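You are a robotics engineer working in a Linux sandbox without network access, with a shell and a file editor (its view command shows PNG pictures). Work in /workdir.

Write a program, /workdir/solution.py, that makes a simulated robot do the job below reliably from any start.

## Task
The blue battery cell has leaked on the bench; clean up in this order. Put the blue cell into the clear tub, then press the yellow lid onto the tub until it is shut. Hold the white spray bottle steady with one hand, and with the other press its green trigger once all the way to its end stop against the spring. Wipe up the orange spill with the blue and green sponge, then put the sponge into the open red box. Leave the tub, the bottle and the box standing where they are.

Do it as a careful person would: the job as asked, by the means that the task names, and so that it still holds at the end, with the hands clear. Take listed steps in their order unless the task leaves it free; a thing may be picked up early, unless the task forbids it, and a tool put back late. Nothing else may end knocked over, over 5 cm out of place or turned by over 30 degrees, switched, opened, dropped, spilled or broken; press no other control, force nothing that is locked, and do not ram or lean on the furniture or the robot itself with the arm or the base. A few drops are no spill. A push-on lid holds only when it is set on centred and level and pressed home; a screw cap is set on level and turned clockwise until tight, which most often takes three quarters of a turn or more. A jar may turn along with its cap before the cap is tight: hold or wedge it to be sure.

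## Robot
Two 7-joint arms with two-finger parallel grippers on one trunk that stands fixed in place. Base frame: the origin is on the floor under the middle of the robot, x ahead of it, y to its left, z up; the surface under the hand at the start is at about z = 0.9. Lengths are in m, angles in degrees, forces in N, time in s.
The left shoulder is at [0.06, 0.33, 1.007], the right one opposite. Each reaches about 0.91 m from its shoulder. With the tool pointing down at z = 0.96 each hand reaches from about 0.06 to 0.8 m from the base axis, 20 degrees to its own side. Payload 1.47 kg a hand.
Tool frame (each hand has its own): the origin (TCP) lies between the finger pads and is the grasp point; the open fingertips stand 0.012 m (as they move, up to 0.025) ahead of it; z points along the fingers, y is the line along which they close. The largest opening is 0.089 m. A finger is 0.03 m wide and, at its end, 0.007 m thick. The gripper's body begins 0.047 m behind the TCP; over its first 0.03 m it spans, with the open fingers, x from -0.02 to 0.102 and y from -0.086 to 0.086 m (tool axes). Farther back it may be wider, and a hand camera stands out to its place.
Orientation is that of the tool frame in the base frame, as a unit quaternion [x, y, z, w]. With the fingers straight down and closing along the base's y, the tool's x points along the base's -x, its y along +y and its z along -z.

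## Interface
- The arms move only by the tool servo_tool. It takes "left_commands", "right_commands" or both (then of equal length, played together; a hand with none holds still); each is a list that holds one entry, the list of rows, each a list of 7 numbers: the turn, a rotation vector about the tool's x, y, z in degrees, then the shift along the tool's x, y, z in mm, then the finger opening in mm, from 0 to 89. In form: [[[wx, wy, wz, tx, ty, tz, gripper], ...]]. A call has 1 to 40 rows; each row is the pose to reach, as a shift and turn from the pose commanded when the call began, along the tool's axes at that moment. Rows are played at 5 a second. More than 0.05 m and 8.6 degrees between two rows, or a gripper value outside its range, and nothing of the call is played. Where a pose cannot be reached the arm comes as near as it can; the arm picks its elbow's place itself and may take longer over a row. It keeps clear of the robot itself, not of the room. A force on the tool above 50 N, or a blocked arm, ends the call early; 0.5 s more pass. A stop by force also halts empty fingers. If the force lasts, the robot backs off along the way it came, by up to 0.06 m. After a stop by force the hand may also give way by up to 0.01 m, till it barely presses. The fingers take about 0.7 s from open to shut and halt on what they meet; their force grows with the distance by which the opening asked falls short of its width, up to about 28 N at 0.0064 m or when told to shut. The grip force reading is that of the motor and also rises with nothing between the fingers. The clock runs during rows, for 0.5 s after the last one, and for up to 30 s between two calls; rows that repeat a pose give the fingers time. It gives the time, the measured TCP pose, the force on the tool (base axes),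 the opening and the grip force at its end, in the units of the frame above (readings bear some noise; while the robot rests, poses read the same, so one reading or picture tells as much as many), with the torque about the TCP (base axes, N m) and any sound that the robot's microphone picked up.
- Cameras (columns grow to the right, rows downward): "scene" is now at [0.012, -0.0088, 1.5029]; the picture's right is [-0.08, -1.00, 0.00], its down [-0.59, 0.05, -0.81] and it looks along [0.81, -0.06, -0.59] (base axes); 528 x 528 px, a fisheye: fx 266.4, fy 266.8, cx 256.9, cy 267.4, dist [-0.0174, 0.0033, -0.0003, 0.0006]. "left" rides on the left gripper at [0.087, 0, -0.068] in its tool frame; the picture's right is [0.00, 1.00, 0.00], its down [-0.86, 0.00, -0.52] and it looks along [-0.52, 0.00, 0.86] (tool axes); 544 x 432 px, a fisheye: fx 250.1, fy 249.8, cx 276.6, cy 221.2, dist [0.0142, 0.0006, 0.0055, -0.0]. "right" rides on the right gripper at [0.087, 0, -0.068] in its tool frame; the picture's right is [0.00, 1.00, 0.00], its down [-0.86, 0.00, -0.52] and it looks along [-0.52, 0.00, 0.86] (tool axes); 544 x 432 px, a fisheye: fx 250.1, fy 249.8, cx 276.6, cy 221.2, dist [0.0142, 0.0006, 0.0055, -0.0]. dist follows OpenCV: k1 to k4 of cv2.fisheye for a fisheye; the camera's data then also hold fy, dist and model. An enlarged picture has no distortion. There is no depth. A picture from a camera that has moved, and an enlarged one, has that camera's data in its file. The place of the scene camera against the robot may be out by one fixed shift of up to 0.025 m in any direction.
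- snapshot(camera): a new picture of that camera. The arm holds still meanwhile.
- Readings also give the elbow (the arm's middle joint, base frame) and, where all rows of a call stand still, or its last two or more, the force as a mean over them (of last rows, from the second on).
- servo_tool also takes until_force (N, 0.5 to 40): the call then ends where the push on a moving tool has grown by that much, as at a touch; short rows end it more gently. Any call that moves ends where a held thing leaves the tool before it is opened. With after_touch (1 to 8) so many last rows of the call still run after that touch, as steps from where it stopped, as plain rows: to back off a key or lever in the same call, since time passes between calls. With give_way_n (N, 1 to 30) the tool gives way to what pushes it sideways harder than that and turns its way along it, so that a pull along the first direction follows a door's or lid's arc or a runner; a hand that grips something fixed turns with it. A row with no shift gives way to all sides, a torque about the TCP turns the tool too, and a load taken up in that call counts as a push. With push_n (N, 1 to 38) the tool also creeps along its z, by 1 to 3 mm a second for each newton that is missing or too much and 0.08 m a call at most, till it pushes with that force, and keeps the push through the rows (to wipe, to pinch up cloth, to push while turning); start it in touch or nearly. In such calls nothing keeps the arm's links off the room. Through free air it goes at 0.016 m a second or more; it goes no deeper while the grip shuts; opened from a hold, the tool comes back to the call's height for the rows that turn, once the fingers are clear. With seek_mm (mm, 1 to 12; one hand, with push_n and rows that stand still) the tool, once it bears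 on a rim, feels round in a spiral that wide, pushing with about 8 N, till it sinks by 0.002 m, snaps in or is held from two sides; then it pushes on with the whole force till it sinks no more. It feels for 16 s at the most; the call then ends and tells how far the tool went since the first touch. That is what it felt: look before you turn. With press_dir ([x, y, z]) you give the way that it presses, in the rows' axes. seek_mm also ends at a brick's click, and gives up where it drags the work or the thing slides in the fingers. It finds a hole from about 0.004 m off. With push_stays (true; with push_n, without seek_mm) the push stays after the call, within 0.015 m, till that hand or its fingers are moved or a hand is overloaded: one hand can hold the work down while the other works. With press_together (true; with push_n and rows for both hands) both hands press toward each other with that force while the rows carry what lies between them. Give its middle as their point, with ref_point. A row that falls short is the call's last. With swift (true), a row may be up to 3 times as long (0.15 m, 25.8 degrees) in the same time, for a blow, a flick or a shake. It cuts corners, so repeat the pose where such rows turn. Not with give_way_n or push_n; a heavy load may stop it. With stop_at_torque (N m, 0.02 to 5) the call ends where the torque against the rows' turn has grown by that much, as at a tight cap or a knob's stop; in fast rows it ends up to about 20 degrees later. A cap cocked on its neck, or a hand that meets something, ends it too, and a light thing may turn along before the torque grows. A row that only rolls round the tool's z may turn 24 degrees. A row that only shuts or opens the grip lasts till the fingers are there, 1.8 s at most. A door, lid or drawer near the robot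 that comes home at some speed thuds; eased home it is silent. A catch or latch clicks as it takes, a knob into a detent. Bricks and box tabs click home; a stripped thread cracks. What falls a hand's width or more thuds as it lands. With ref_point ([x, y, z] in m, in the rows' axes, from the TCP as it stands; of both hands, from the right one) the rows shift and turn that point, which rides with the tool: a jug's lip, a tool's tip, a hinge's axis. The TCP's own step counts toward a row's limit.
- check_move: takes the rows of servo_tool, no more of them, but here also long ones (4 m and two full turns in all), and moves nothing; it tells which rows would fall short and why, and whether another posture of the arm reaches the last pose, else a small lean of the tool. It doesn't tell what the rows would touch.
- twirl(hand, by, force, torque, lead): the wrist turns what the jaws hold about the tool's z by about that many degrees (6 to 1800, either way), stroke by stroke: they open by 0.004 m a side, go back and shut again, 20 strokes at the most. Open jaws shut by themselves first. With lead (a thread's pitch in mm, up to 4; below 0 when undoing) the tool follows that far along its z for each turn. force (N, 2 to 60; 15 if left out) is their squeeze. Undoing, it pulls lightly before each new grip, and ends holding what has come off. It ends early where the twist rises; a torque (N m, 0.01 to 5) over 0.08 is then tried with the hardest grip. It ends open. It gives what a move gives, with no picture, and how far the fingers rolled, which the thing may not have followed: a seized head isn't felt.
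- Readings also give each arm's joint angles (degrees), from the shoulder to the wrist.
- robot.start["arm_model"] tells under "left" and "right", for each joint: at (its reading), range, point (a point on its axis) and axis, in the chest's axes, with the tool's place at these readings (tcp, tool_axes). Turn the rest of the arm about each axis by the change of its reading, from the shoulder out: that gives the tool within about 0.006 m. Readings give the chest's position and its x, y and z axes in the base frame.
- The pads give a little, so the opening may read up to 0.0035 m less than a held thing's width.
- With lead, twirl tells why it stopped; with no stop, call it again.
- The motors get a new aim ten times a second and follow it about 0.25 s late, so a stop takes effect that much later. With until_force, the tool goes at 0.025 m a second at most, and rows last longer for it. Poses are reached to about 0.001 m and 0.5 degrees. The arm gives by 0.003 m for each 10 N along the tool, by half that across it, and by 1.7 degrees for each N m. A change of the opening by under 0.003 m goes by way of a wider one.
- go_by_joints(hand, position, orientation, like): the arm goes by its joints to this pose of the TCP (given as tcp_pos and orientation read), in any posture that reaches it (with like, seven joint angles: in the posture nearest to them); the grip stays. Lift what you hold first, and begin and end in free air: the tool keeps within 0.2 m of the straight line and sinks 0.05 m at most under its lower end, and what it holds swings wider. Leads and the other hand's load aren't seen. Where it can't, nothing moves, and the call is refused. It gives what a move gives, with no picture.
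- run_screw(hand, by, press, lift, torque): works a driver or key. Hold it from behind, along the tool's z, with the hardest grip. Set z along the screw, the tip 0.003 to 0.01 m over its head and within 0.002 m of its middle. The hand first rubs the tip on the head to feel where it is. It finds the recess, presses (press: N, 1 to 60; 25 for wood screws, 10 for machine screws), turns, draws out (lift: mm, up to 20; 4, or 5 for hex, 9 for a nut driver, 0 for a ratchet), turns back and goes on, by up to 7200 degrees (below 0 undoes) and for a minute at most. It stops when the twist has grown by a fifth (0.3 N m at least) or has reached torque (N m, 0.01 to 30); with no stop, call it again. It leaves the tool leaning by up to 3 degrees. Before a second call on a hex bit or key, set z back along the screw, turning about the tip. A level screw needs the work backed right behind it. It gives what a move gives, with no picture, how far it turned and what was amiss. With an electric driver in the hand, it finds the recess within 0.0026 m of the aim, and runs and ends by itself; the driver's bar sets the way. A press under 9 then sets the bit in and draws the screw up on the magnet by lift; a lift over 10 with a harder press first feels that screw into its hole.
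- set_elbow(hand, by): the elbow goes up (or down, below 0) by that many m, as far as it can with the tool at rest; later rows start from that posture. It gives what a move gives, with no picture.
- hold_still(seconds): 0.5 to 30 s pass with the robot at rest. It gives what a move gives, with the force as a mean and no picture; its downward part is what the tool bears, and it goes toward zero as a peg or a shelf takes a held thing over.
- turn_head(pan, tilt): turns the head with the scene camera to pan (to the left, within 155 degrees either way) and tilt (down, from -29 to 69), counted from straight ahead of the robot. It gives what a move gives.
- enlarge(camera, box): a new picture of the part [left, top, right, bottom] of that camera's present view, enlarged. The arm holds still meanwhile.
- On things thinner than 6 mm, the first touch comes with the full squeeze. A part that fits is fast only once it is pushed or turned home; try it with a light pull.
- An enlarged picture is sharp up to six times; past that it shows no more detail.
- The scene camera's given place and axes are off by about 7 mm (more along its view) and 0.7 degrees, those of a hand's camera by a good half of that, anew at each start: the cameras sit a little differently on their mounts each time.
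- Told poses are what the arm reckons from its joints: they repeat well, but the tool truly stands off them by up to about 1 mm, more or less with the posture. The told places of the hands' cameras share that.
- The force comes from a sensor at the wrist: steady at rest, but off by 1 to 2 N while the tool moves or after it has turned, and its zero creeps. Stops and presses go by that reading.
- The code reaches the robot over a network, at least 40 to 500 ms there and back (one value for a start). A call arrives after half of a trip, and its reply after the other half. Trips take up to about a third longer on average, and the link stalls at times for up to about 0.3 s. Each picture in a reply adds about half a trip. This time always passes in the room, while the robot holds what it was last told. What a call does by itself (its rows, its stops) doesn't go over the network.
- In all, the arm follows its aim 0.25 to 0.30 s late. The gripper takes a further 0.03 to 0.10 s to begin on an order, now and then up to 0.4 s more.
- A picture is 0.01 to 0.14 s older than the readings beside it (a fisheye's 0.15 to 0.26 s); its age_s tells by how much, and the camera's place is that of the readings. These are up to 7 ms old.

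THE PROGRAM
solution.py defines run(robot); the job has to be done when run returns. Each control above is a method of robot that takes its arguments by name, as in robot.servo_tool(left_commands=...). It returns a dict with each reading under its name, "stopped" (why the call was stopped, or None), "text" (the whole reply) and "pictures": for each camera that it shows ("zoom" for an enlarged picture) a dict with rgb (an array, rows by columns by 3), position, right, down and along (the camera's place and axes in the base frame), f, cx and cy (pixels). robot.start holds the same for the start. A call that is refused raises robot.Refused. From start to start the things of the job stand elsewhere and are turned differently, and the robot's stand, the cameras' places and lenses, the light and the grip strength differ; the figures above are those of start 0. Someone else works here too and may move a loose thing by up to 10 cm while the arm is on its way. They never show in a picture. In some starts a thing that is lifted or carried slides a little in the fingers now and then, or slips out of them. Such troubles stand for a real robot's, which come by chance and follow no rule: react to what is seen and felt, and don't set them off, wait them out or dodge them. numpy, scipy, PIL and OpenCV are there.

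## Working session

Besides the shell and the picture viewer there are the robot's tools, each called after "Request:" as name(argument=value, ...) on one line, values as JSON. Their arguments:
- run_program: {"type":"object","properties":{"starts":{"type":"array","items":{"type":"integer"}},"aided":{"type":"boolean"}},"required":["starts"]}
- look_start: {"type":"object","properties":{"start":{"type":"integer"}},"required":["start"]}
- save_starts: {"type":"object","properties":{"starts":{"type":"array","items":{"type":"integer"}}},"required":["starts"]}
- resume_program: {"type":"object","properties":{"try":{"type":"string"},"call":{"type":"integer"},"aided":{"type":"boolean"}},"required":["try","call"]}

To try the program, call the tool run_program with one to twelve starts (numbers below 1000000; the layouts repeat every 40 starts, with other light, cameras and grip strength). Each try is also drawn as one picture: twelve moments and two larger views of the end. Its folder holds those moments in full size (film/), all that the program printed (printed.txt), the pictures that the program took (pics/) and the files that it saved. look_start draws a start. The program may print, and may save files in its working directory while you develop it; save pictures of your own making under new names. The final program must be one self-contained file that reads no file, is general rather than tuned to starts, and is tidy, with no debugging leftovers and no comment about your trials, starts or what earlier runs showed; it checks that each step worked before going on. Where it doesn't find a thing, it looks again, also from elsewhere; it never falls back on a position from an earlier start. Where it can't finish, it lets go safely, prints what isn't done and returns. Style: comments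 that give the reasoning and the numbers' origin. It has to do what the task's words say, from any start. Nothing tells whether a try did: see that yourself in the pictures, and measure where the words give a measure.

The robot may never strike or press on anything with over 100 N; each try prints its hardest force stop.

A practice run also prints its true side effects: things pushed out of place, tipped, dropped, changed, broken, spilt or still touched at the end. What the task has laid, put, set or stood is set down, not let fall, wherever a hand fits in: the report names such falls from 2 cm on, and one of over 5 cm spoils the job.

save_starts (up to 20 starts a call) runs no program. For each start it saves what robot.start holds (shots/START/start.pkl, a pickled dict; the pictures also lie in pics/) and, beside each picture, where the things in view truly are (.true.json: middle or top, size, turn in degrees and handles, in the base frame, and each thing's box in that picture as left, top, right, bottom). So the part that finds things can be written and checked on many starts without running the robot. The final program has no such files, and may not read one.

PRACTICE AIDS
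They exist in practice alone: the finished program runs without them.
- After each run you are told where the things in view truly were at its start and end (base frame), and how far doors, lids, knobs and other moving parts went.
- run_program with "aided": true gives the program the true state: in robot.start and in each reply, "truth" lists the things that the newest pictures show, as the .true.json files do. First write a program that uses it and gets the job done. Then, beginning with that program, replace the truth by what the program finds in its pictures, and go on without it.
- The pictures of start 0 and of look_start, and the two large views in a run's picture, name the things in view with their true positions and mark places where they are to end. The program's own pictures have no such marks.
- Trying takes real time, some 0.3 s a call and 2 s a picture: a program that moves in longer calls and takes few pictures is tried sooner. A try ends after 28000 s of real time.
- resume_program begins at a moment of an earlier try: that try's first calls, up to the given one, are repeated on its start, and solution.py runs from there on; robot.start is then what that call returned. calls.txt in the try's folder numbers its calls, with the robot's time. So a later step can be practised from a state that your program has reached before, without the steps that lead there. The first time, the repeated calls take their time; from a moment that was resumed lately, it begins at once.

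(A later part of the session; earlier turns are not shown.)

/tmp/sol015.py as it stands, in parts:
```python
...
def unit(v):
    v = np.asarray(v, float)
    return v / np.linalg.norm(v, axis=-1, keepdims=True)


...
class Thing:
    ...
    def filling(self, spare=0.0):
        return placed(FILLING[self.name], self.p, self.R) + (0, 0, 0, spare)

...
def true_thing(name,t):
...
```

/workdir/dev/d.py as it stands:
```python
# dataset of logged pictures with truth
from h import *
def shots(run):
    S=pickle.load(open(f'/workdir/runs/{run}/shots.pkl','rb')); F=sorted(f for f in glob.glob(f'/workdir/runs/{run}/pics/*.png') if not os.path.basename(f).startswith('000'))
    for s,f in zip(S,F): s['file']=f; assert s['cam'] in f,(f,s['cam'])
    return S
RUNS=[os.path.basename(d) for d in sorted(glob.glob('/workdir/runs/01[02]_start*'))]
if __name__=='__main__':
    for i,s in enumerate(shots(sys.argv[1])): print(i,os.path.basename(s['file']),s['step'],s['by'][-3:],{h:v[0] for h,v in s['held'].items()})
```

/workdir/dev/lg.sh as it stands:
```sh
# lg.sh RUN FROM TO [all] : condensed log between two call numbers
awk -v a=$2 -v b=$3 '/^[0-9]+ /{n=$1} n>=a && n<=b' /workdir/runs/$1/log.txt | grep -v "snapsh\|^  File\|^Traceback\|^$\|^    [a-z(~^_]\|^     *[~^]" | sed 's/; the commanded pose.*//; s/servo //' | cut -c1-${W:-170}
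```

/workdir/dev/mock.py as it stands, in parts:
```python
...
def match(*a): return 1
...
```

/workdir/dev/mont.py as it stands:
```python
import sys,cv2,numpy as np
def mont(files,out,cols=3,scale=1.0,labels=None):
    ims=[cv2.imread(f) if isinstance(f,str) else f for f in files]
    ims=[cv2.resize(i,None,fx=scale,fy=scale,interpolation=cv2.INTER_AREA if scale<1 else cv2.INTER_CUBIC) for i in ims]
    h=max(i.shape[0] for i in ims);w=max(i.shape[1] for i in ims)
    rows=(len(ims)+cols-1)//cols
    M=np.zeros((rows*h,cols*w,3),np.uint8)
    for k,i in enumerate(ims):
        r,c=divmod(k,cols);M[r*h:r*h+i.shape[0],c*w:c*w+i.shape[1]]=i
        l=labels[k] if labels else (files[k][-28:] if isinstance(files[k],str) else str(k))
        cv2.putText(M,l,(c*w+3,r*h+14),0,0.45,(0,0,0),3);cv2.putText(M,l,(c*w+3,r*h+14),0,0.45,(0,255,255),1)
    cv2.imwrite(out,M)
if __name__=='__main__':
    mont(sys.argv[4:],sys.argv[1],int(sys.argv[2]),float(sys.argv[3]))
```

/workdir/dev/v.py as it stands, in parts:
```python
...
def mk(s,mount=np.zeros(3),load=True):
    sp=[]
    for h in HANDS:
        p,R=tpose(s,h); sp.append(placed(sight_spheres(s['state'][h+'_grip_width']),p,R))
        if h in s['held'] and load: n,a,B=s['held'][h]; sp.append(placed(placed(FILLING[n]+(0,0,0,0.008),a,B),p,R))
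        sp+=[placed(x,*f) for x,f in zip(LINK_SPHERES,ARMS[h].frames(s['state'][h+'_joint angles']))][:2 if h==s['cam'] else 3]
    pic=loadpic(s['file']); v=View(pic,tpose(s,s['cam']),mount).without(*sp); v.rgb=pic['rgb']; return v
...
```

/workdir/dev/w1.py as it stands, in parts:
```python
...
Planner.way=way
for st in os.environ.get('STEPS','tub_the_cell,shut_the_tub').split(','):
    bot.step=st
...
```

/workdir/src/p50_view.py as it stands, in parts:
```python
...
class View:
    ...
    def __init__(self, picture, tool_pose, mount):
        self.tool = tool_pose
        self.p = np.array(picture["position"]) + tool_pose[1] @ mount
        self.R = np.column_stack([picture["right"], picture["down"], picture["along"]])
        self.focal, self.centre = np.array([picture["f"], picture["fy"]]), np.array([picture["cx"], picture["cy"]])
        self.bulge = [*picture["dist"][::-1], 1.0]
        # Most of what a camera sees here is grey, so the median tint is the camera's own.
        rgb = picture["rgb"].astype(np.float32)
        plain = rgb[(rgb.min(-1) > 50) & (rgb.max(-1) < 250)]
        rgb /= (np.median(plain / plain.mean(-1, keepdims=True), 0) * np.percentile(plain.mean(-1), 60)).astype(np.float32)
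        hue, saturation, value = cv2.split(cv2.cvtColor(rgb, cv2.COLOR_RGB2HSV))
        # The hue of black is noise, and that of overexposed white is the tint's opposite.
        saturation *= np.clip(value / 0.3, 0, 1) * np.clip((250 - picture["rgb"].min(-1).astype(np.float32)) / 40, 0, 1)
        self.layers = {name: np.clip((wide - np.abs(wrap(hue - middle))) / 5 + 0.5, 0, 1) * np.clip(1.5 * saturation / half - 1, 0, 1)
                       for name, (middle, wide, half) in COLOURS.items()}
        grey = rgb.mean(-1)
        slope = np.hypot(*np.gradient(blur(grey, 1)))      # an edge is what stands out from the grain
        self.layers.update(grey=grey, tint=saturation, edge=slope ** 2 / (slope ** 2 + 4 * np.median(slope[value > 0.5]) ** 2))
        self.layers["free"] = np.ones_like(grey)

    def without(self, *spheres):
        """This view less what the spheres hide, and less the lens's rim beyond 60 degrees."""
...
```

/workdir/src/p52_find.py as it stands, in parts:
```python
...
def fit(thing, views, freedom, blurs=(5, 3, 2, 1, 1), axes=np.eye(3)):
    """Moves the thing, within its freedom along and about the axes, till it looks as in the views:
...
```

View /tmp/m.png

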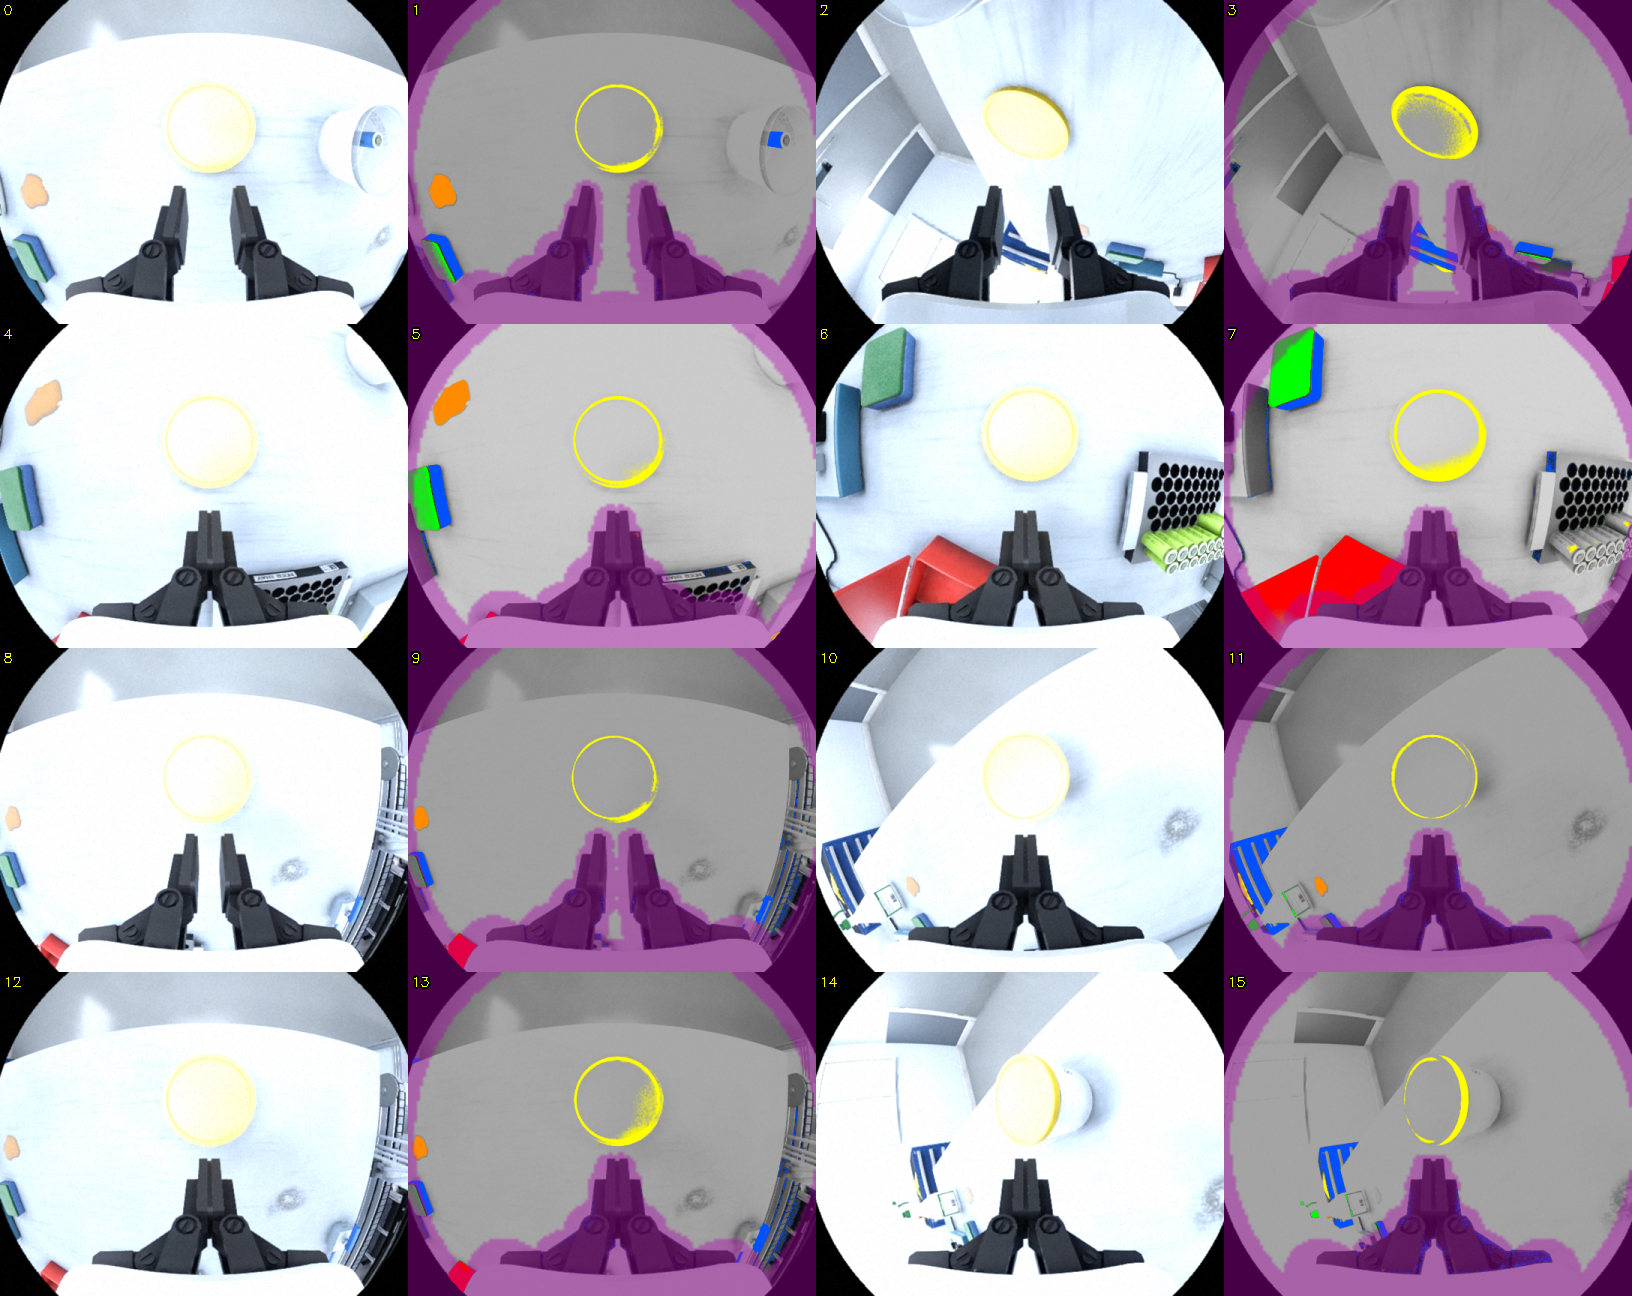

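```bash
cd /workdir/dev; export OMP_NUM_THREADS=1 OPENBLAS_NUM_THREADS=1; cat > y1.py <<'E'
from v import *
src=open('/workdir/src/p50_view.py').read()
def variant(gain):
    g=dict(globals()); exec(src.replace('        self.layers = {name:','        saturation *= 1 + %f * np.clip((picture["rgb"][..., :2].min(-1).astype(np.float32) - 235) / 15, 0, 1)\n        self.layers = {name:'%gain),g); return g['View']
VS=[View,variant(2),variant(3.5)]
for run in sorted(os.path.basename(d) for d in glob.glob('/workdir/runs/01[458]_start*')):
    try: S=shots(run)
    except Exception as e: print(run,e); continue
    Q=[];X=[]
    for s in S:
        if s['step'] not in('shut_the_tub',) or 'lid' in [v[0] for v in s['held'].values()] or 'tub lid' not in s['truth']: continue
        t=true_thing('lid',s['truth']['tub lid']); q=[];x=[]
        if len(Q)>=10: break
        for V in VS:
            View=V; v=mk(s,s['mount'])
            if unit(t.p-v.p)@v.R[:,2]<0.7: break
            f=fit(t,[v],[0,1]); q.append(match(f,[v])); 
            w=v.without(t.filling(0.02)); x.append((w.layers['yellow']*w.layers['free']).sum())
        else: Q.append(q); X.append(x)
    if Q: print(run,len(Q),'min q',np.min(Q,0).round(2),'mean',np.mean(Q,0).round(2),'false',np.max(X,0).round(),flush=True)
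E
timeout 560 python3 y1.py
```

```text
014_start1 6 min q [0.95 0.95 0.95] mean [0.97 0.97 0.97] false [2. 2. 2.]
014_start10 6 min q [0.91 0.91 0.91] mean [0.96 0.96 0.96] false [29. 29. 29.]
014_start2 6 min q [0.94 0.94 0.94] mean [0.97 0.97 0.97] false [48. 48. 48.]
014_start3 6 min q [0.96 0.96 0.96] mean [0.97 0.97 0.97] false [6. 6. 6.]
014_start4 6 min q [0.97 0.97 0.97] mean [0.98 0.98 0.98] false [12. 12. 12.]
014_start5 6 min q [0.96 0.96 0.96] mean [0.98 0.98 0.98] false [1. 1. 1.]
014_start7 6 min q [0.97 0.97 0.97] mean [0.97 0.97 0.97] false [1252. 1252. 1252.]
014_start9 6 min q [0.95 0.95 0.95] mean [0.97 0.97 0.97] false [169. 169. 169.]
015_start1 6 min q [0.95 0.95 0.95] mean [0.97 0.97 0.97] false [2. 2. 2.]
015_start10 10 min q [0. 0. 0.] mean [0.59 0.59 0.59] false [3412. 3412. 3412.]
015_start17 6 min q [0.96 0.96 0.96] mean [0.97 0.97 0.97] false [1. 1. 1.]
015_start25 6 min q [0.97 0.97 0.97] mean [0.98 0.98 0.98] false [0. 0. 0.]
015_start3 6 min q [0.94 0.94 0.94] mean [0.97 0.97 0.97] false [7. 7. 7.]
015_start36 10 min q [0. 0. 0.] mean [0.87 0.87 0.87] false [786. 786. 786.]
015_start4 6 min q [0.97 0.97 0.97] mean [0.98 0.98 0.98] false [3. 3. 3.]
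015_start5 6 min q [0.96 0.96 0.96] mean [0.97 0.97 0.97] false [1. 1. 1.]
018_start0 10 min q [0.87 0.87 0.87] mean [0.92 0.92 0.92] false [1018. 1018. 1018.]
018_start10 6 min q [0.95 0.95 0.95] mean [0.96 0.96 0.96] false [28. 28. 28.]
018_start20 6 min q [0.97 0.97 0.97] mean [0.98 0.98 0.98] false [73. 73. 73.]
018_start21 10 min q [0.13 0.13 0.13] mean [0.59 0.59 0.59] false [132. 132. 132.]
018_start28 6 min q [0.93 0.93 0.93] mean [0.95 0.95 0.95] false [535. 535. 535.]
018_start29 6 min q [0.97 0.97 0.97] mean [0.97 0.97 0.97] false [6. 6. 6.]
018_start35 6 min q [0.96 0.96 0.96] mean [0.96 0.96 0.96] false [0. 0. 0.]
018_start37 6 min q [0.95 0.95 0.95] mean [0.97 0.97 0.97] false [214. 214. 214.]
018_start6 10 min q [0.94 0.94 0.94] mean [0.96 0.96 0.96] false [290. 290. 290.]
018_start7 6 min q [0.97 0.97 0.97] mean [0.97 0.97 0.97] false [520. 520. 520.]
018_start8 6 min q [0.97 0.97 0.97] mean [0.98 0.98 0.98] false [0. 0. 0.]
```

```bash
cd /workdir; cat runs/018_start6/printed.txt | head; sh dev/lg.sh 018_start6 150 300 | cut -c1-190
```

```text
While trying to spray once: the right hand finds no way to the trigger
While trying to spray once: the bottle is not where it was
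All done.
150 r 300.8 [0.6583, -0.1557, 1.0419] F [0.4, 0.0, 0.1] w 0.0 20.8  
151 r 303.3 [0.666, -0.1171, 1.0649] F [-0.5, 0.0, -0.5] w 0.0 21.2  
152 go_by r 304.7 [0.6662, -0.1173, 1.0656] F [-0.4, -0.3, -0.1] w 0.0 20.5 2.0 
153 r 305.6 [0.6652, -0.1092, 1.0752] F [0.2, -0.2, -0.4] w 0.0 20.6  
154 r 307.8 [0.7711, -0.1275, 1.0376] F [0.0, -0.2, 0.0] w 0.0 21.6  
155 go_by r 309.2 [0.7711, -0.1295, 1.0392] F [-0.6, -0.2, -0.2] w 0.0 21.0 1.0 
156 r 311.9 [0.7715, -0.1275, 0.9877] F [0.0, 0.3, 0.0] w 0.0 21.2  
157 r 314.3 [0.7598, -0.1444, 0.9879] F [-0.1, 0.4, -0.1] w 0.0 20.7  
      moved battery cell [0.742, -0.195, 0.936] -> [0.734, -0.206, 0.936] tilt 0 yaw -158.0 
      moved sample tub [0.739, -0.195, 0.941] -> [0.732, -0.206, 0.941] tilt 0 yaw 68.0 
      moved tub lid [0.742, -0.196, 0.985] -> [0.734, -0.207, 0.985] tilt 5 yaw -168.0 
158 r 315.7 [0.7712, -0.1273, 1.0382] F [0.4, 0.0, -0.6] w 0.0 21.4  
159 r 318.3 [0.6911, -0.1654, 1.1009] F [0.6, 0.1, 0.3] w 0.0 21.0  
   note lid [ 0.7339 -0.2082  0.9765] 0 up [0. 0. 1.] err [-0. -1.  3.] 0
   spot lid 25 True q 0.98
162 r 320.5 [0.6911, -0.1654, 1.1008] F [0.5, 0.3, 0.0] w 0.0 21.2  
163 r 322.0 [0.7395, -0.209, 1.0723] F [0.3, 0.1, -0.1] w 0.0 20.9  
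   note lid [ 0.7339 -0.208   0.9765] 0 up [0. 0. 1.] err [-0. -1.  3.] 0
   spot lid 26 True q 0.97
166 r 325.0 [0.7391, -0.209, 1.0732] F [0.6, 0.4, 0.3] w 0.0 21.1  
167 r 327.5 [0.7391, -0.2093, 1.0322] F [0.1, 0.0, 0.0] w 0.0 21.1  
168 r 329.9 [0.7389, -0.2088, 1.0173] F [-0.3, -0.2, 0.9] w 0.0 22.5  stopped in row 9 (right hand): the force on the tool changed by as much as was asked
169 r 332.8 [0.7403, -0.2085, 1.0132] F [-2.3, 0.2, 13.4] w 0.0 22.1   heard: snap
      moved battery cell [0.734, -0.206, 0.936] -> [0.737, -0.207, 0.936] tilt 0 yaw -159.0 
      moved sample tub [0.732, -0.206, 0.941] -> [0.735, -0.206, 0.941] tilt 0 yaw 68.0 
      moved tub lid [0.734, -0.207, 0.985] -> [0.735, -0.206, 0.981] tilt 0 yaw -168.0 
170 r 334.0 [0.7395, -0.2103, 1.0258] F [0.0, 0.2, 0.2] w 0.0 21.0  
171 r 335.2 [0.7399, -0.2095, 1.074] F [-0.4, 0.0, 0.1] w 0.0 20.4  
== spray cpu 34
172 r 340.6 [0.3017, -0.5787, 1.2255] F [1.0, 0.0, 0.8] w 0.0 20.9  
   note bottle [ 0.2226 -0.6295  0.9   ] -68 up [0. 0. 1.] err [ 1. -1. -0.] -6
   spot bottle 27 True q 0.70
175 r 345.2 [0.2066, -0.6176, 1.2424] F [1.1, -0.1, 0.4] w 0.0 21.0  
176 go_by r 346.4 [0.2044, -0.6166, 1.2403] F [0.8, -0.5, 0.3] w 0.0 21.1 0.0 
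177 r 349.1 [0.14, -0.6717, 1.2236] F [0.2, 0.0, 0.7] w 0.0 21.2  
   note bottle [ 0.2222 -0.6292  0.9   ] -55 up [0. 0. 1.] err [ 0. -1. -0.] 7
   spot bottle 28 True q 0.69
   note bottle [ 0.2222 -0.4492  0.9   ] -55 up [0. 0. 1.] err [  0. 179.  -0.] 7
   note bottle [ 0.2222 -0.6292  0.9   ] -55 up [0. 0. 1.] err [ 0. -1. -0.] 7
   note bottle [ 0.2522 -0.4492  0.9   ] -55 up [0. 0. 1.] err [ 30. 179.  -0.] 7
   note bottle [ 0.2222 -0.6292  0.9   ] -55 up [0. 0. 1.] err [ 0. -1. -0.] 7
180 r 355.3 [0.1399, -0.6717, 1.2231] F [0.3, -0.2, 0.6] w 0.0496 0.1  
181 r 357.2 [0.1789, -0.6317, 1.2089] F [0.4, -0.6, 0.0] w 0.0496 0.0  
182 go_by r 358.2 [0.1788, -0.6318, 1.21] F [0.3, 0.4, 0.0] w 0.0496 0.2 2.0 
183 r 359.9 [0.2036, -0.6013, 1.2293] F [0.2, -0.3, 0.0] w 0.0496 0.2  
184 go_by r 360.9 [0.2034, -0.6013, 1.2291] F [0.2, -0.2, 0.1] w 0.0496 0.1 3.0 
   note bottle [ 0.2225 -0.6289  0.9   ] -62 up [0. 0. 1.] err [ 1. -1. -0.] -0
   spot bottle 29 True q 0.81
187 r 363.2 [0.2063, -0.5995, 1.2294] F [0.3, -0.1, 0.0] w 0.0496 0.0  
188 r 366.6 [0.2155, -0.6154, 1.1621] F [-0.5, 0.0, 0.0] w 0.0496 0.0  
189 r 367.9 [0.2155, -0.6153, 1.1618] F [-0.5, 0.2, 0.0] w 0.0241 28.0  
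190 r 372.8 [0.2456, -0.4363, 1.1767] F [0.1, 0.0, -7.8] w 0.0241 28.0  
      moved spray bottle [0.224, -0.632, 1.035] -> [0.254, -0.452, 1.05] tilt 0 yaw 118.0 
191 r 373.8 [0.2455, -0.4361, 1.1766] F [-0.2, 0.0, -8.1] w 0.0241 28.1  
192 r 376.4 [0.2455, -0.4361, 1.1615] F [0.2, 0.5, -5.5] w 0.0241 28.5  stopped in row 9 (right hand): the force on the tool changed by as much as was asked
      moved spray bottle [0.254, -0.452, 1.05] -> [0.254, -0.452, 1.035] tilt 0 yaw 118.0 
193 r 377.8 [0.2455, -0.4361, 1.1615] F [-0.2, 0.2, 0.2] w 0.0496 0.2  
   note bottle [ 0.2526 -0.4497  0.9   ] -62 up [0. 0. 1.] err [-0. -2. -0.] -0
194 r 379.5 [0.2359, -0.4192, 1.2298] F [-0.1, 0.0, 0.0] w 0.0496 0.1  
195 r 383.1 [0.1945, -0.4904, 1.2408] F [0.5, 0.0, 0.9] w 0.0496 0.1  
      moved spray bottle trigger [0.241, -0.665, 1.125] -> [0.272, -0.484, 1.125] tilt None yaw None -0.0
   note bottle [ 0.2526 -0.4474  0.9   ] -57 up [0. 0. 1.] err [-0.  1. -0.] 5
   spot bottle 30 True q 0.64
198 r 386.6 [0.1942, -0.4897, 1.3011] F [0.6, -0.3, 0.7] w 0.0496 0.1  
199 r 390.9 [0.2944, -0.3642, 1.2234] F [0.6, 0.2, 0.5] w 0.0496 0.1  
   note bottle [ 0.254  -0.4479  0.9   ] -62 up [0. 0. 1.] err [ 1.  0. -0.] -0
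   spot bottle 31 True q 0.69
202 l 395.0 [0.16, 0.4999, 1.3203] F [0.0, -0.5, -0.6] w 0.0496 0.0  
203 r 400.1 [0.2261, -0.459, 1.2623] F [1.1, 0.2, 0.9] w 0.0496 0.0  
204 go_by r 401.5 [0.2259, -0.4586, 1.2616] F [1.4, 0.0, 0.9] w 0.0496 0.0 0.0 
205 r 406.2 [0.1654, -0.4979, 1.3142] F [1.6, -0.5, 1.8] w 0.0496 0.1  
206 go_by r 407.5 [0.1653, -0.4976, 1.3142] F [1.5, -0.5, 1.7] w 0.0496 0.1 1.0 
207 r 408.6 [0.1605, -0.4996, 1.3201] F [1.6, -0.6, 1.5] w 0.0496 0.0  
208 l 417.5 [0.5318, -0.1683, 1.3658] F [-0.5, -0.3, -1.3] w 0.0496 0.1  
209 l 420.9 [0.2392, -0.3691, 1.1327] F [-1.5, -0.6, -0.3] w 0.0496 0.1   left hand out of reach, approached as far as the arm can: row 14 (row 14: the arm would meet the
   note bottle [ 0.2545 -0.4475  0.9   ] -63 up [0. 0. 1.] err [ 2.  0. -0.] -1
   spot bottle 32 True q 0.54
212 l 424.8 [0.2388, -0.3688, 1.13] F [-0.9, -0.5, -0.6] w 0.0496 0.1  
213 l 428.3 [0.2526, -0.4354, 1.1115] F [0.1, -0.1, 0.0] w 0.0496 0.1  
214 l 429.9 [0.253, -0.4346, 1.1116] F [-1.4, 0.9, -0.2] w 0.0323 27.8  
      moved spray bottle [0.255, -0.452, 1.035] -> [0.256, -0.45, 1.035] tilt 0 yaw 113.0 
215 r 431.1 [0.1596, -0.4995, 1.3201] F [1.6, -0.4, 2.0] w 0.0 20.2  
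216 l 462.2 [0.253, -0.4349, 1.1104] F [-0.1, -0.2, -0.1] w 0.05 0.0  
      moved spray bottle trigger [0.271, -0.484, 1.125] -> [0.269, -0.484, 1.125] tilt None yaw None -0.0
217 l 463.9 [0.2387, -0.3704, 1.1289] F [0.2, -0.1, -0.2] w 0.05 0.1  
<run_path>.Trouble: the right hand finds no way to the trigger
219 l 466.3 [0.2387, -0.3705, 1.129] F [0.1, 0.0, 0.0] w 0.05 0.1   left hand out of reach, approached as far as the arm can: row 1 (row 1: the arm would meet the other a
220 l 469.4 [0.2387, -0.3705, 1.129] F [0.0, 0.0, -0.1] w 0.05 0.0   left hand out of reach, approached as far as the arm can: row 1 (row 1: the arm would meet the other 
221 l 472.9 [0.3433, -0.2316, 1.3169] F [0.4, -0.1, -0.4] w 0.05 0.0  
222 go_by l 474.4 [0.3428, -0.232, 1.3188] F [-0.1, 0.3, 0.0] w 0.05 0.1 30.0 
223 l 477.4 [0.4634, -0.1946, 1.2619] F [0.5, 0.4, 0.1] w 0.05 0.2  
224 l 480.6 [0.5111, 0.1883, 1.3095] F [0.7, -0.3, -0.1] w 0.05 0.0  
225 go_by l 482.7 [0.512, 0.1872, 1.3095] F [0.4, -0.2, -0.1] w 0.05 0.1 9.0 
226 l 484.8 [0.3347, 0.4005, 1.354] F [0.7, -0.2, 0.4] w 0.05 0.1  
227 go_by l 486.1 [0.3353, 0.4004, 1.3558] F [0.8, 0.3, -0.1] w 0.05 0.0 0.0 
228 l 488.2 [0.1596, 0.4996, 1.3192] F [0.8, -0.1, -0.4] w 0.05 0.0  
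229 go_by l 489.2 [0.16, 0.5, 1.3203] F [0.8, 0.4, 0.0] w 0.05 0.1 1.0 
230 l 491.1 [0.2321, 0.4492, 1.3253] F [0.5, 0.5, 0.0] w 0.05 0.1  
231 go_by l 492.4 [0.2322, 0.449, 1.3252] F [0.7, 0.2, 0.2] w 0.05 0.1 1.0 
232 l 494.2 [0.2779, 0.3656, 1.3293] F [0.4, 0.8, -0.1] w 0.05 0.0  
233 go_by l 495.4 [0.2776, 0.3655, 1.3297] F [0.1, 0.4, 0.1] w 0.05 0.1 1.0 
234 l 496.7 [0.2856, 0.3169, 1.3317] F [0.1, 0.2, 0.2] w 0.05 0.0  
235 go_by l 497.7 [0.2855, 0.3168, 1.3318] F [0.3, 0.3, 0.0] w 0.05 0.0 2.0 
238 l 500.3 [0.2863, 0.3861, 1.3326] F [0.3, 0.1, 0.1] w 0.05 0.1  
241 l 502.9 [0.3463, 0.3519, 1.3326] F [0.3, 0.4, -0.1] w 0.05 0.1  
244 r 506.1 [0.2545, -0.3448, 1.3405] F [2.0, -0.4, 2.0] w 0.0 20.6  
245 go_by r 507.2 [0.2547, -0.3454, 1.3416] F [1.0, -0.2, 2.1] w 0.0 20.0 2.0 
246 r 508.3 [0.2854, -0.2835, 1.3321] F [1.6, -0.5, 1.4] w 0.0 20.3  
247 go_by r 509.2 [0.2854, -0.2833, 1.3322] F [1.5, -0.2, 1.8] w 0.0 19.6 2.0 
250 r 511.8 [0.2855, -0.2136, 1.3321] F [1.0, -0.2, 1.9] w 0.0 19.9  
253 r 514.4 [0.3462, -0.2486, 1.332] F [1.6, -0.5, 1.9] w 0.0 20.3  
256 r 523.6 [0.4708, -0.5922, 1.2778] F [-0.5, -0.2, 0.2] w 0.0 20.1  
259 r 526.4 [0.4702, -0.5227, 1.2779] F [-0.5, 0.0, -0.1] w 0.0 20.3  
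262 r 529.0 [0.5306, -0.5579, 1.2776] F [-0.1, 0.3, 0.1] w 0.0 20.5  
265 l 537.6 [0.6642, -0.0645, 1.2686] F [0.8, 0.2, -0.3] w 0.05 0.0  
266 go_by l 538.8 [0.6643, -0.0647, 1.2698] F [0.9, 0.5, -0.2] w 0.05 0.0 2.0 
269 l 541.6 [0.6648, 0.0048, 1.2692] F [0.8, 0.6, 0.0] w 0.05 0.0  
272 l 545.0 [0.7244, -0.0303, 1.2705] F [1.0, 0.6, 0.0] w 0.05 0.1  
   note bottle [ 0.4589 -1.0688  0.9   ] -137 up [0. 0. 1.] err [ 206. -623.    0.] -69
   find bottle [33, 42, 36, 39] 1.0 True q 0.58
275 l 554.1 [0.1903, 0.4947, 1.3228] F [0.7, 0.6, 0.1] w 0.05 0.1  
276 go_by l 555.3 [0.1899, 0.4938, 1.3256] F [0.9, 0.4, -0.1] w 0.05 0.0 1.0 
277 l 556.2 [0.1603, 0.4989, 1.3202] F [0.7, 0.2, 0.3] w 0.05 0.1  
278 r 560.1 [0.3459, -1.0177, 1.1805] F [-1.1, -0.3, 0.1] w 0.0 19.9  
   spot bottle 45 False q 0.00
281 r 566.9 [0.3634, -1.0088, 1.1868] F [0.3, 0.0, -0.6] w 0.0 19.8  
282 go_by r 568.2 [0.361, -1.0094, 1.1866] F [0.0, -0.4, -0.1] w 0.0 19.3 1.0 
283 r 569.7 [0.3641, -1.0049, 1.1994] F [0.2, -0.1, 0.3] w 0.0 20.0  
   spot bottle 46 False q 0.00
   note bottle [ 0.3519 -1.0782  0.9   ] 2 up [0. 0. 1.] err [  99. -632.    0.] 70
   find bottle [45, 46] 0.125 True q 0.43
286 r 573.8 [0.3008, -1.0, 1.2229] F [0.4, -0.1, -0.3] w 0.0 20.3  
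287 go_by r 574.8 [0.301, -1.0002, 1.2239] F [0.5, -0.1, 0.2] w 0.0 20.3 4.0 
   spot bottle 47 False q 0.00
290 r 578.5 [0.3467, -0.9861, 1.2236] F [0.6, -0.3, 0.2] w 0.0 20.6  
   spot bottle 48 False q 0.01
   find bottle [47, 48] 0.125 False q 0.00
<run_path>.Trouble: the bottle is not where it was
294 r 590.2 [0.1646, -0.5288, 1.3181] F [1.5, -0.4, 2.1] w 0.0 20.4  
295 go_by r 591.6 [0.1633, -0.5298, 1.3187] F [1.7, -0.7, 2.0] w 0.0 19.8 2.0 
296 r 593.0 [0.1604, -0.5009, 1.32] F [1.8, -0.9, 2.3] w 0.0 19.6  
297 r 595.3 [0.3246, -0.4374, 1.3328] F [1.5, -1.0, 2.0] w 0.0 20.3  
298 go_by r 596.6 [0.3251, -0.4384, 1.3329] F [1.3, -0.1, 1.7] w 0.0 19.3 3.0 
299 r 597.6 [0.3599, -0.4137, 1.3322] F [2.0, -0.8, 1.9] w 0.0 20.1  
```

```bash
cd /workdir/dev; export OMP_NUM_THREADS=1 OPENBLAS_NUM_THREADS=1; sed -i 's/View=V; v=mk/sys.modules["v"].View=V; v=mk/; s/01\[458\]_start/01[58]_start/' y1.py; timeout 560 python3 y1.py
```

```text
015_start1 6 min q [0.95 0.95 0.95] mean [0.97 0.97 0.97] false [2. 2. 2.]
015_start10 10 min q [0. 0. 0.] mean [0.59 0.59 0.59] false [3412. 3412. 3412.]
015_start17 6 min q [0.96 0.96 0.96] mean [0.97 0.97 0.97] false [1. 1. 1.]
015_start25 6 min q [0.97 0.97 0.97] mean [0.98 0.98 0.98] false [ 0.  3. 12.]
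015_start3 6 min q [0.94 0.94 0.94] mean [0.97 0.97 0.97] false [7. 7. 7.]
015_start36 10 min q [0. 0. 0.] mean [0.87 0.87 0.87] false [786. 786. 786.]
015_start4 6 min q [0.97 0.97 0.97] mean [0.98 0.98 0.98] false [3. 3. 3.]
015_start5 6 min q [0.96 0.96 0.96] mean [0.97 0.97 0.97] false [1. 1. 1.]
018_start0 10 min q [0.87 0.9  0.9 ] mean [0.92 0.94 0.94] false [1018. 1025. 1031.]
018_start10 6 min q [0.95 0.95 0.95] mean [0.96 0.96 0.96] false [28. 28. 28.]
018_start20 6 min q [0.97 0.97 0.97] mean [0.98 0.98 0.98] false [73. 73. 73.]
018_start21 10 min q [0.13 0.25 0.26] mean [0.59 0.75 0.76] false [132. 142. 150.]
018_start28 6 min q [0.93 0.95 0.95] mean [0.95 0.96 0.96] false [535. 535. 536.]
018_start29 6 min q [0.97 0.97 0.97] mean [0.97 0.97 0.97] false [6. 6. 6.]
018_start35 6 min q [0.96 0.96 0.96] mean [0.96 0.96 0.96] false [0. 0. 0.]
018_start37 6 min q [0.95 0.95 0.95] mean [0.97 0.97 0.97] false [214. 215. 219.]
018_start6 10 min q [0.94 0.94 0.94] mean [0.96 0.96 0.96] false [290. 293. 294.]
018_start7 6 min q [0.97 0.97 0.97] mean [0.97 0.97 0.97] false [520. 520. 520.]
018_start8 6 min q [0.97 0.97 0.97] mean [0.98 0.98 0.98] false [0. 0. 0.]
```

```bash
cd /workdir; cat runs/018_start29/printed.txt | head; sh dev/lg.sh 018_start29 215 300 | grep -v go_by | cut -c1-170
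```

```text
While trying to put the sponge into the box: the sponge is not in the box
While trying to put the sponge into the box: the sponge is not where it was
All done.
215 r 474.2 [0.5188, 0.0165, 0.9766] F [5.4, -7.2, 2.4] w 0.0395 6.1  
216 r 476.3 [0.5188, 0.0165, 0.9553] F [-0.1, -0.2, -0.1] w 0.0395 5.2  
      moved cleaning sponge [0.523, 0.012, 0.948] -> [0.523, 0.012, 0.927] tilt None yaw None 
217 r 478.8 [0.5189, 0.0166, 0.9446] F [-0.1, 0.2, 1.6] w 0.0395 6.9  stopped in row 7 (right hand): the force on the tool changed by as much as was asked
      moved cleaning sponge [0.523, 0.012, 0.927] -> [0.523, 0.013, 0.918] tilt None yaw None 
218 r 481.8 [0.5185, 0.0162, 0.9445] F [-0.6, -0.7, 1.8] w 0.0395 6.9  
      moved cleaning sponge [0.523, 0.013, 0.918] -> [0.522, 0.011, 0.918] tilt None yaw None 
219 r 483.3 [0.519, 0.0164, 0.9767] F [0.0, 0.1, 0.0] w 0.0395 6.3  
      moved cleaning sponge [0.522, 0.011, 0.918] -> [0.523, 0.012, 0.948] tilt None yaw None 
220 r 486.5 [0.3997, -0.0489, 1.0953] F [-0.2, 0.3, -0.8] w 0.0395 6.0  
      moved cleaning sponge [0.523, 0.012, 0.948] -> [0.399, -0.062, 1.069] tilt None yaw None 
221 r 489.6 [0.5371, -0.0555, 0.9758] F [-0.3, 0.5, -0.4] w 0.0395 7.0  
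      moved cleaning sponge [0.399, -0.062, 1.069] -> [0.54, -0.06, 0.947] tilt None yaw None 
223 r 492.3 [0.5372, -0.0554, 0.9772] F [-0.3, 0.3, -0.4] w 0.0395 6.4  
224 r 494.3 [0.5371, -0.0557, 0.9557] F [0.0, 0.0, -0.1] w 0.0395 6.4  
      moved cleaning sponge [0.54, -0.06, 0.948] -> [0.54, -0.06, 0.927] tilt None yaw None 
225 r 496.8 [0.5371, -0.055, 0.9451] F [-0.1, 0.2, 1.4] w 0.0395 6.9  stopped in row 8 (right hand): the force on the tool changed by as much as was asked
      moved cleaning sponge [0.54, -0.06, 0.927] -> [0.54, -0.06, 0.918] tilt None yaw None 
226 r 501.5 [0.5375, -0.0562, 0.9453] F [-0.5, 0.8, 1.6] w 0.0395 7.2  
227 r 502.9 [0.5371, -0.0562, 0.9763] F [-0.1, -0.1, -0.2] w 0.0395 6.5  
      moved cleaning sponge [0.54, -0.061, 0.918] -> [0.54, -0.061, 0.948] tilt None yaw None 
228 r 505.2 [0.3894, 0.0742, 1.0236] F [0.8, -1.0, -0.5] w 0.0395 5.9  
      moved cleaning sponge [0.54, -0.061, 0.948] -> [0.387, 0.074, 0.995] tilt None yaw None 
229 r 507.1 [0.5141, 0.0306, 0.9766] F [0.2, -0.4, -0.5] w 0.0395 6.5  
      moved cleaning sponge [0.387, 0.074, 0.995] -> [0.518, 0.027, 0.948] tilt None yaw None 
231 r 509.7 [0.5136, 0.0311, 0.9758] F [0.2, -0.5, -0.2] w 0.0395 6.6  
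232 r 511.8 [0.5138, 0.0313, 0.955] F [0.1, 0.0, 0.0] w 0.0395 6.3  
      moved cleaning sponge [0.518, 0.027, 0.947] -> [0.518, 0.027, 0.926] tilt None yaw None 
233 r 514.1 [0.5139, 0.0318, 0.945] F [-0.2, 0.1, 1.5] w 0.0395 7.1  stopped in row 7 (right hand): the force on the tool changed by as much as was asked
      moved cleaning sponge [0.518, 0.027, 0.926] -> [0.518, 0.028, 0.918] tilt None yaw None 
234 r 516.0 [0.5139, 0.0308, 0.9453] F [-0.8, -0.7, 1.4] w 0.0395 6.5  
      moved cleaning sponge [0.518, 0.028, 0.918] -> [0.518, 0.026, 0.918] tilt None yaw None 
235 r 517.5 [0.5136, 0.0306, 0.9763] F [-0.2, 0.0, -0.5] w 0.0395 6.2  
      moved cleaning sponge [0.518, 0.026, 0.918] -> [0.518, 0.027, 0.948] tilt None yaw None 
236 r 519.2 [0.5201, -0.001, 0.9773] F [0.2, -0.3, -0.1] w 0.0395 6.2  
      moved cleaning sponge [0.518, 0.027, 0.948] -> [0.525, -0.004, 0.948] tilt None yaw None 
237 r 520.5 [0.5201, -0.0012, 0.977] F [0.1, -0.2, -0.1] w 0.0395 6.6  
238 r 522.5 [0.5203, -0.002, 0.9553] F [0.0, -0.1, 0.0] w 0.0395 6.7  
      moved cleaning sponge [0.525, -0.004, 0.948] -> [0.525, -0.005, 0.927] tilt None yaw None 
239 r 525.0 [0.5206, -0.0015, 0.9451] F [-0.1, -0.1, 1.4] w 0.0395 7.3  stopped in row 8 (right hand): the force on the tool changed by as much as was asked
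      moved cleaning sponge [0.525, -0.005, 0.927] -> [0.525, -0.004, 0.918] tilt None yaw None 
240 r 527.4 [0.5199, -0.0013, 0.9452] F [-0.5, -0.2, 1.2] w 0.0395 6.5  
241 r 528.9 [0.5202, -0.0008, 0.976] F [-0.2, -0.3, -0.6] w 0.0395 6.4  
      moved cleaning sponge [0.524, -0.005, 0.918] -> [0.525, -0.004, 0.947] tilt None yaw None 
242 r 531.4 [0.4397, 0.0411, 1.0492] F [0.3, -0.4, -1.1] w 0.0395 6.0  
      moved cleaning sponge [0.525, -0.004, 0.947] -> [0.437, 0.043, 1.02] tilt None yaw None 
245 r 537.3 [0.3808, -0.0499, 1.0407] F [0.2, -0.6, -1.0] w 0.0395 6.7  
      moved cleaning sponge [0.437, 0.043, 1.02] -> [0.387, -0.065, 1.016] tilt None yaw None 
247 r 541.2 [0.3774, -0.0361, 1.0124] F [-0.1, 0.0, -0.8] w 0.0395 6.6  
      moved cleaning sponge [0.387, -0.064, 1.016] -> [0.391, -0.052, 0.992] tilt None yaw None 
249 r 544.1 [0.3692, -0.0158, 0.9944] F [-0.6, 0.4, -1.2] w 0.0395 6.5  
      moved cleaning sponge [0.392, -0.051, 0.992] -> [0.387, -0.031, 0.975] tilt None yaw None 
      moved cleaning sponge [0.387, -0.031, 0.975] -> [0.388, -0.029, 0.976] tilt None yaw None 
== box_the_sponge cpu 64
253 r 580.0 [0.3853, 0.1091, 1.0335] F [-1.1, 2.1, 1.6] w 0.0395 6.1  
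      moved cleaning sponge [0.387, -0.029, 0.976] -> [0.403, 0.122, 1.013] tilt None yaw None 
255 r 582.9 [0.3671, 0.1143, 1.054] F [-1.5, 2.3, 2.0] w 0.0395 5.9  
      moved cleaning sponge [0.403, 0.122, 1.013] -> [0.382, 0.131, 1.035] tilt None yaw None 
   note sponge [0.3787 0.1272 1.0421] -97 up [-0.6  0.4  0.7] err [-3. -4.  7.] 7
256 l 584.5 [0.1602, 0.5, 1.3201] F [0.1, 0.3, 0.3] w 0.0697 0.0  
257 l 588.4 [0.3562, 0.2947, 1.1722] F [-0.1, 0.3, 0.0] w 0.0697 0.1  
259 l 592.8 [0.3907, 0.2156, 1.1085] F [0.0, 0.0, -0.1] w 0.0697 0.0  
   note sponge [0.386  0.1354 1.033 ] -94 up [-0.7  0.4  0.7] err [ 3.  4. -2.] 10
263 l 599.9 [0.3882, 0.1733, 1.0663] F [0.1, 0.2, -0.2] w 0.0697 0.2  
264 l 601.5 [0.3883, 0.1735, 1.0667] F [0.0, 0.1, 0.0] w 0.0172 10.3  
265 r 603.5 [0.3676, 0.1144, 1.0538] F [-1.6, 2.6, 2.0] w 0.0889 0.1  
      moved cleaning sponge [0.383, 0.131, 1.035] -> [0.383, 0.133, 1.033] tilt None yaw None 
266 r 605.4 [0.3356, 0.0713, 1.0822] F [-1.5, 2.4, 2.2] w 0.0889 0.1  
267 r 609.3 [0.62, -0.0601, 1.2534] F [-1.3, 2.3, 0.6] w 0.0889 0.1  
269 r 612.2 [0.6335, -0.0837, 1.3039] F [-1.6, 2.0, 0.0] w 0.0889 0.1  
270 r 615.6 [0.576, -0.2745, 1.278] F [-1.0, 1.2, -3.5] w 0.0889 0.1  
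272 r 621.0 [0.3115, -0.4283, 1.3584] F [-1.1, 1.2, -3.1] w 0.0889 0.1  
274 r 625.4 [0.1609, -0.5007, 1.3195] F [-2.0, 2.9, -1.8] w 0.0889 0.1  
276 l 633.4 [0.6285, 0.2093, 1.1654] F [0.2, 0.6, -0.4] w 0.0172 9.9  
      moved cleaning sponge [0.383, 0.132, 1.033] -> [0.654, 0.178, 1.13] tilt None yaw None 
277 l 635.4 [0.6645, 0.0977, 1.0524] F [0.2, 0.7, -0.2] w 0.0172 10.4  
      moved cleaning sponge [0.654, 0.178, 1.13] -> [0.684, 0.063, 1.016] tilt None yaw None 
   note box [0.6691 0.0771 0.9   ] 123 up [0. 0. 1.] err [0. 0. 0.] -0
   spot box 32 True q 0.91
280 l 639.0 [0.6643, 0.0963, 1.0521] F [0.2, 0.5, -0.3] w 0.0172 9.7  
      moved cleaning sponge [0.683, 0.063, 1.016] -> [0.683, 0.061, 1.016] tilt None yaw None 
281 l 642.6 [0.664, 0.0965, 0.9946] F [0.0, -0.2, -0.2] w 0.0172 10.2  
      moved cleaning sponge [0.683, 0.061, 1.016] -> [0.683, 0.061, 0.959] tilt None yaw None 
282 l 645.7 [0.6631, 0.0965, 0.9723] F [0.2, -0.3, 0.2] w 0.0172 10.1  
      moved cleaning sponge [0.683, 0.061, 0.959] -> [0.683, 0.06, 0.94] tilt None yaw None 
283 l 647.3 [0.6636, 0.0954, 0.9742] F [1.0, -1.2, 2.8] w 0.0437 0.1  
   note sponge [0.6813 0.066  0.9363] -60 up [-0.7 -0.   0.7] err [-1.  6. -4.] -0
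284 l 649.3 [0.6641, 0.0962, 1.0516] F [0.2, -0.1, -0.6] w 0.0445 0.1  
      moved cleaning sponge [0.682, 0.06, 0.94] -> [0.678, 0.067, 0.987] tilt None yaw None 
285 l 655.5 [0.6399, 0.083, 1.0949] F [0.4, -0.2, -0.2] w 0.0445 0.1  
      moved cleaning sponge [0.678, 0.067, 0.987] -> [0.651, 0.083, 1.031] tilt None yaw None 
   note box [0.6698 0.0775 0.9   ] 123 up [0. 0. 1.] err [1. 0. 0.] -0
   spot box 33 True q 0.81
<run_path>.Trouble: the sponge is not in the box
290 l 666.6 [0.1591, 0.5002, 1.3191] F [-0.1, -0.2, -0.3] w 0.0445 0.1  
      moved cleaning sponge [0.651, 0.082, 1.032] -> [0.162, 0.492, 1.253] tilt None yaw None 
      moved cleaning sponge [0.162, 0.492, 1.253] -> [0.16, 0.495, 1.255] tilt None yaw None 
292 r 670.9 [0.2606, -0.4054, 1.3267] F [-3.7, 4.4, -2.1] w 0.0889 0.0  
294 r 674.8 [0.2856, -0.2825, 1.3329] F [-4.8, 6.1, -2.6] w 0.0889 0.1  
298 r 680.3 [0.2858, -0.2139, 1.3316] F [-4.9, 6.1, -2.6] w 0.0889 0.0  
```

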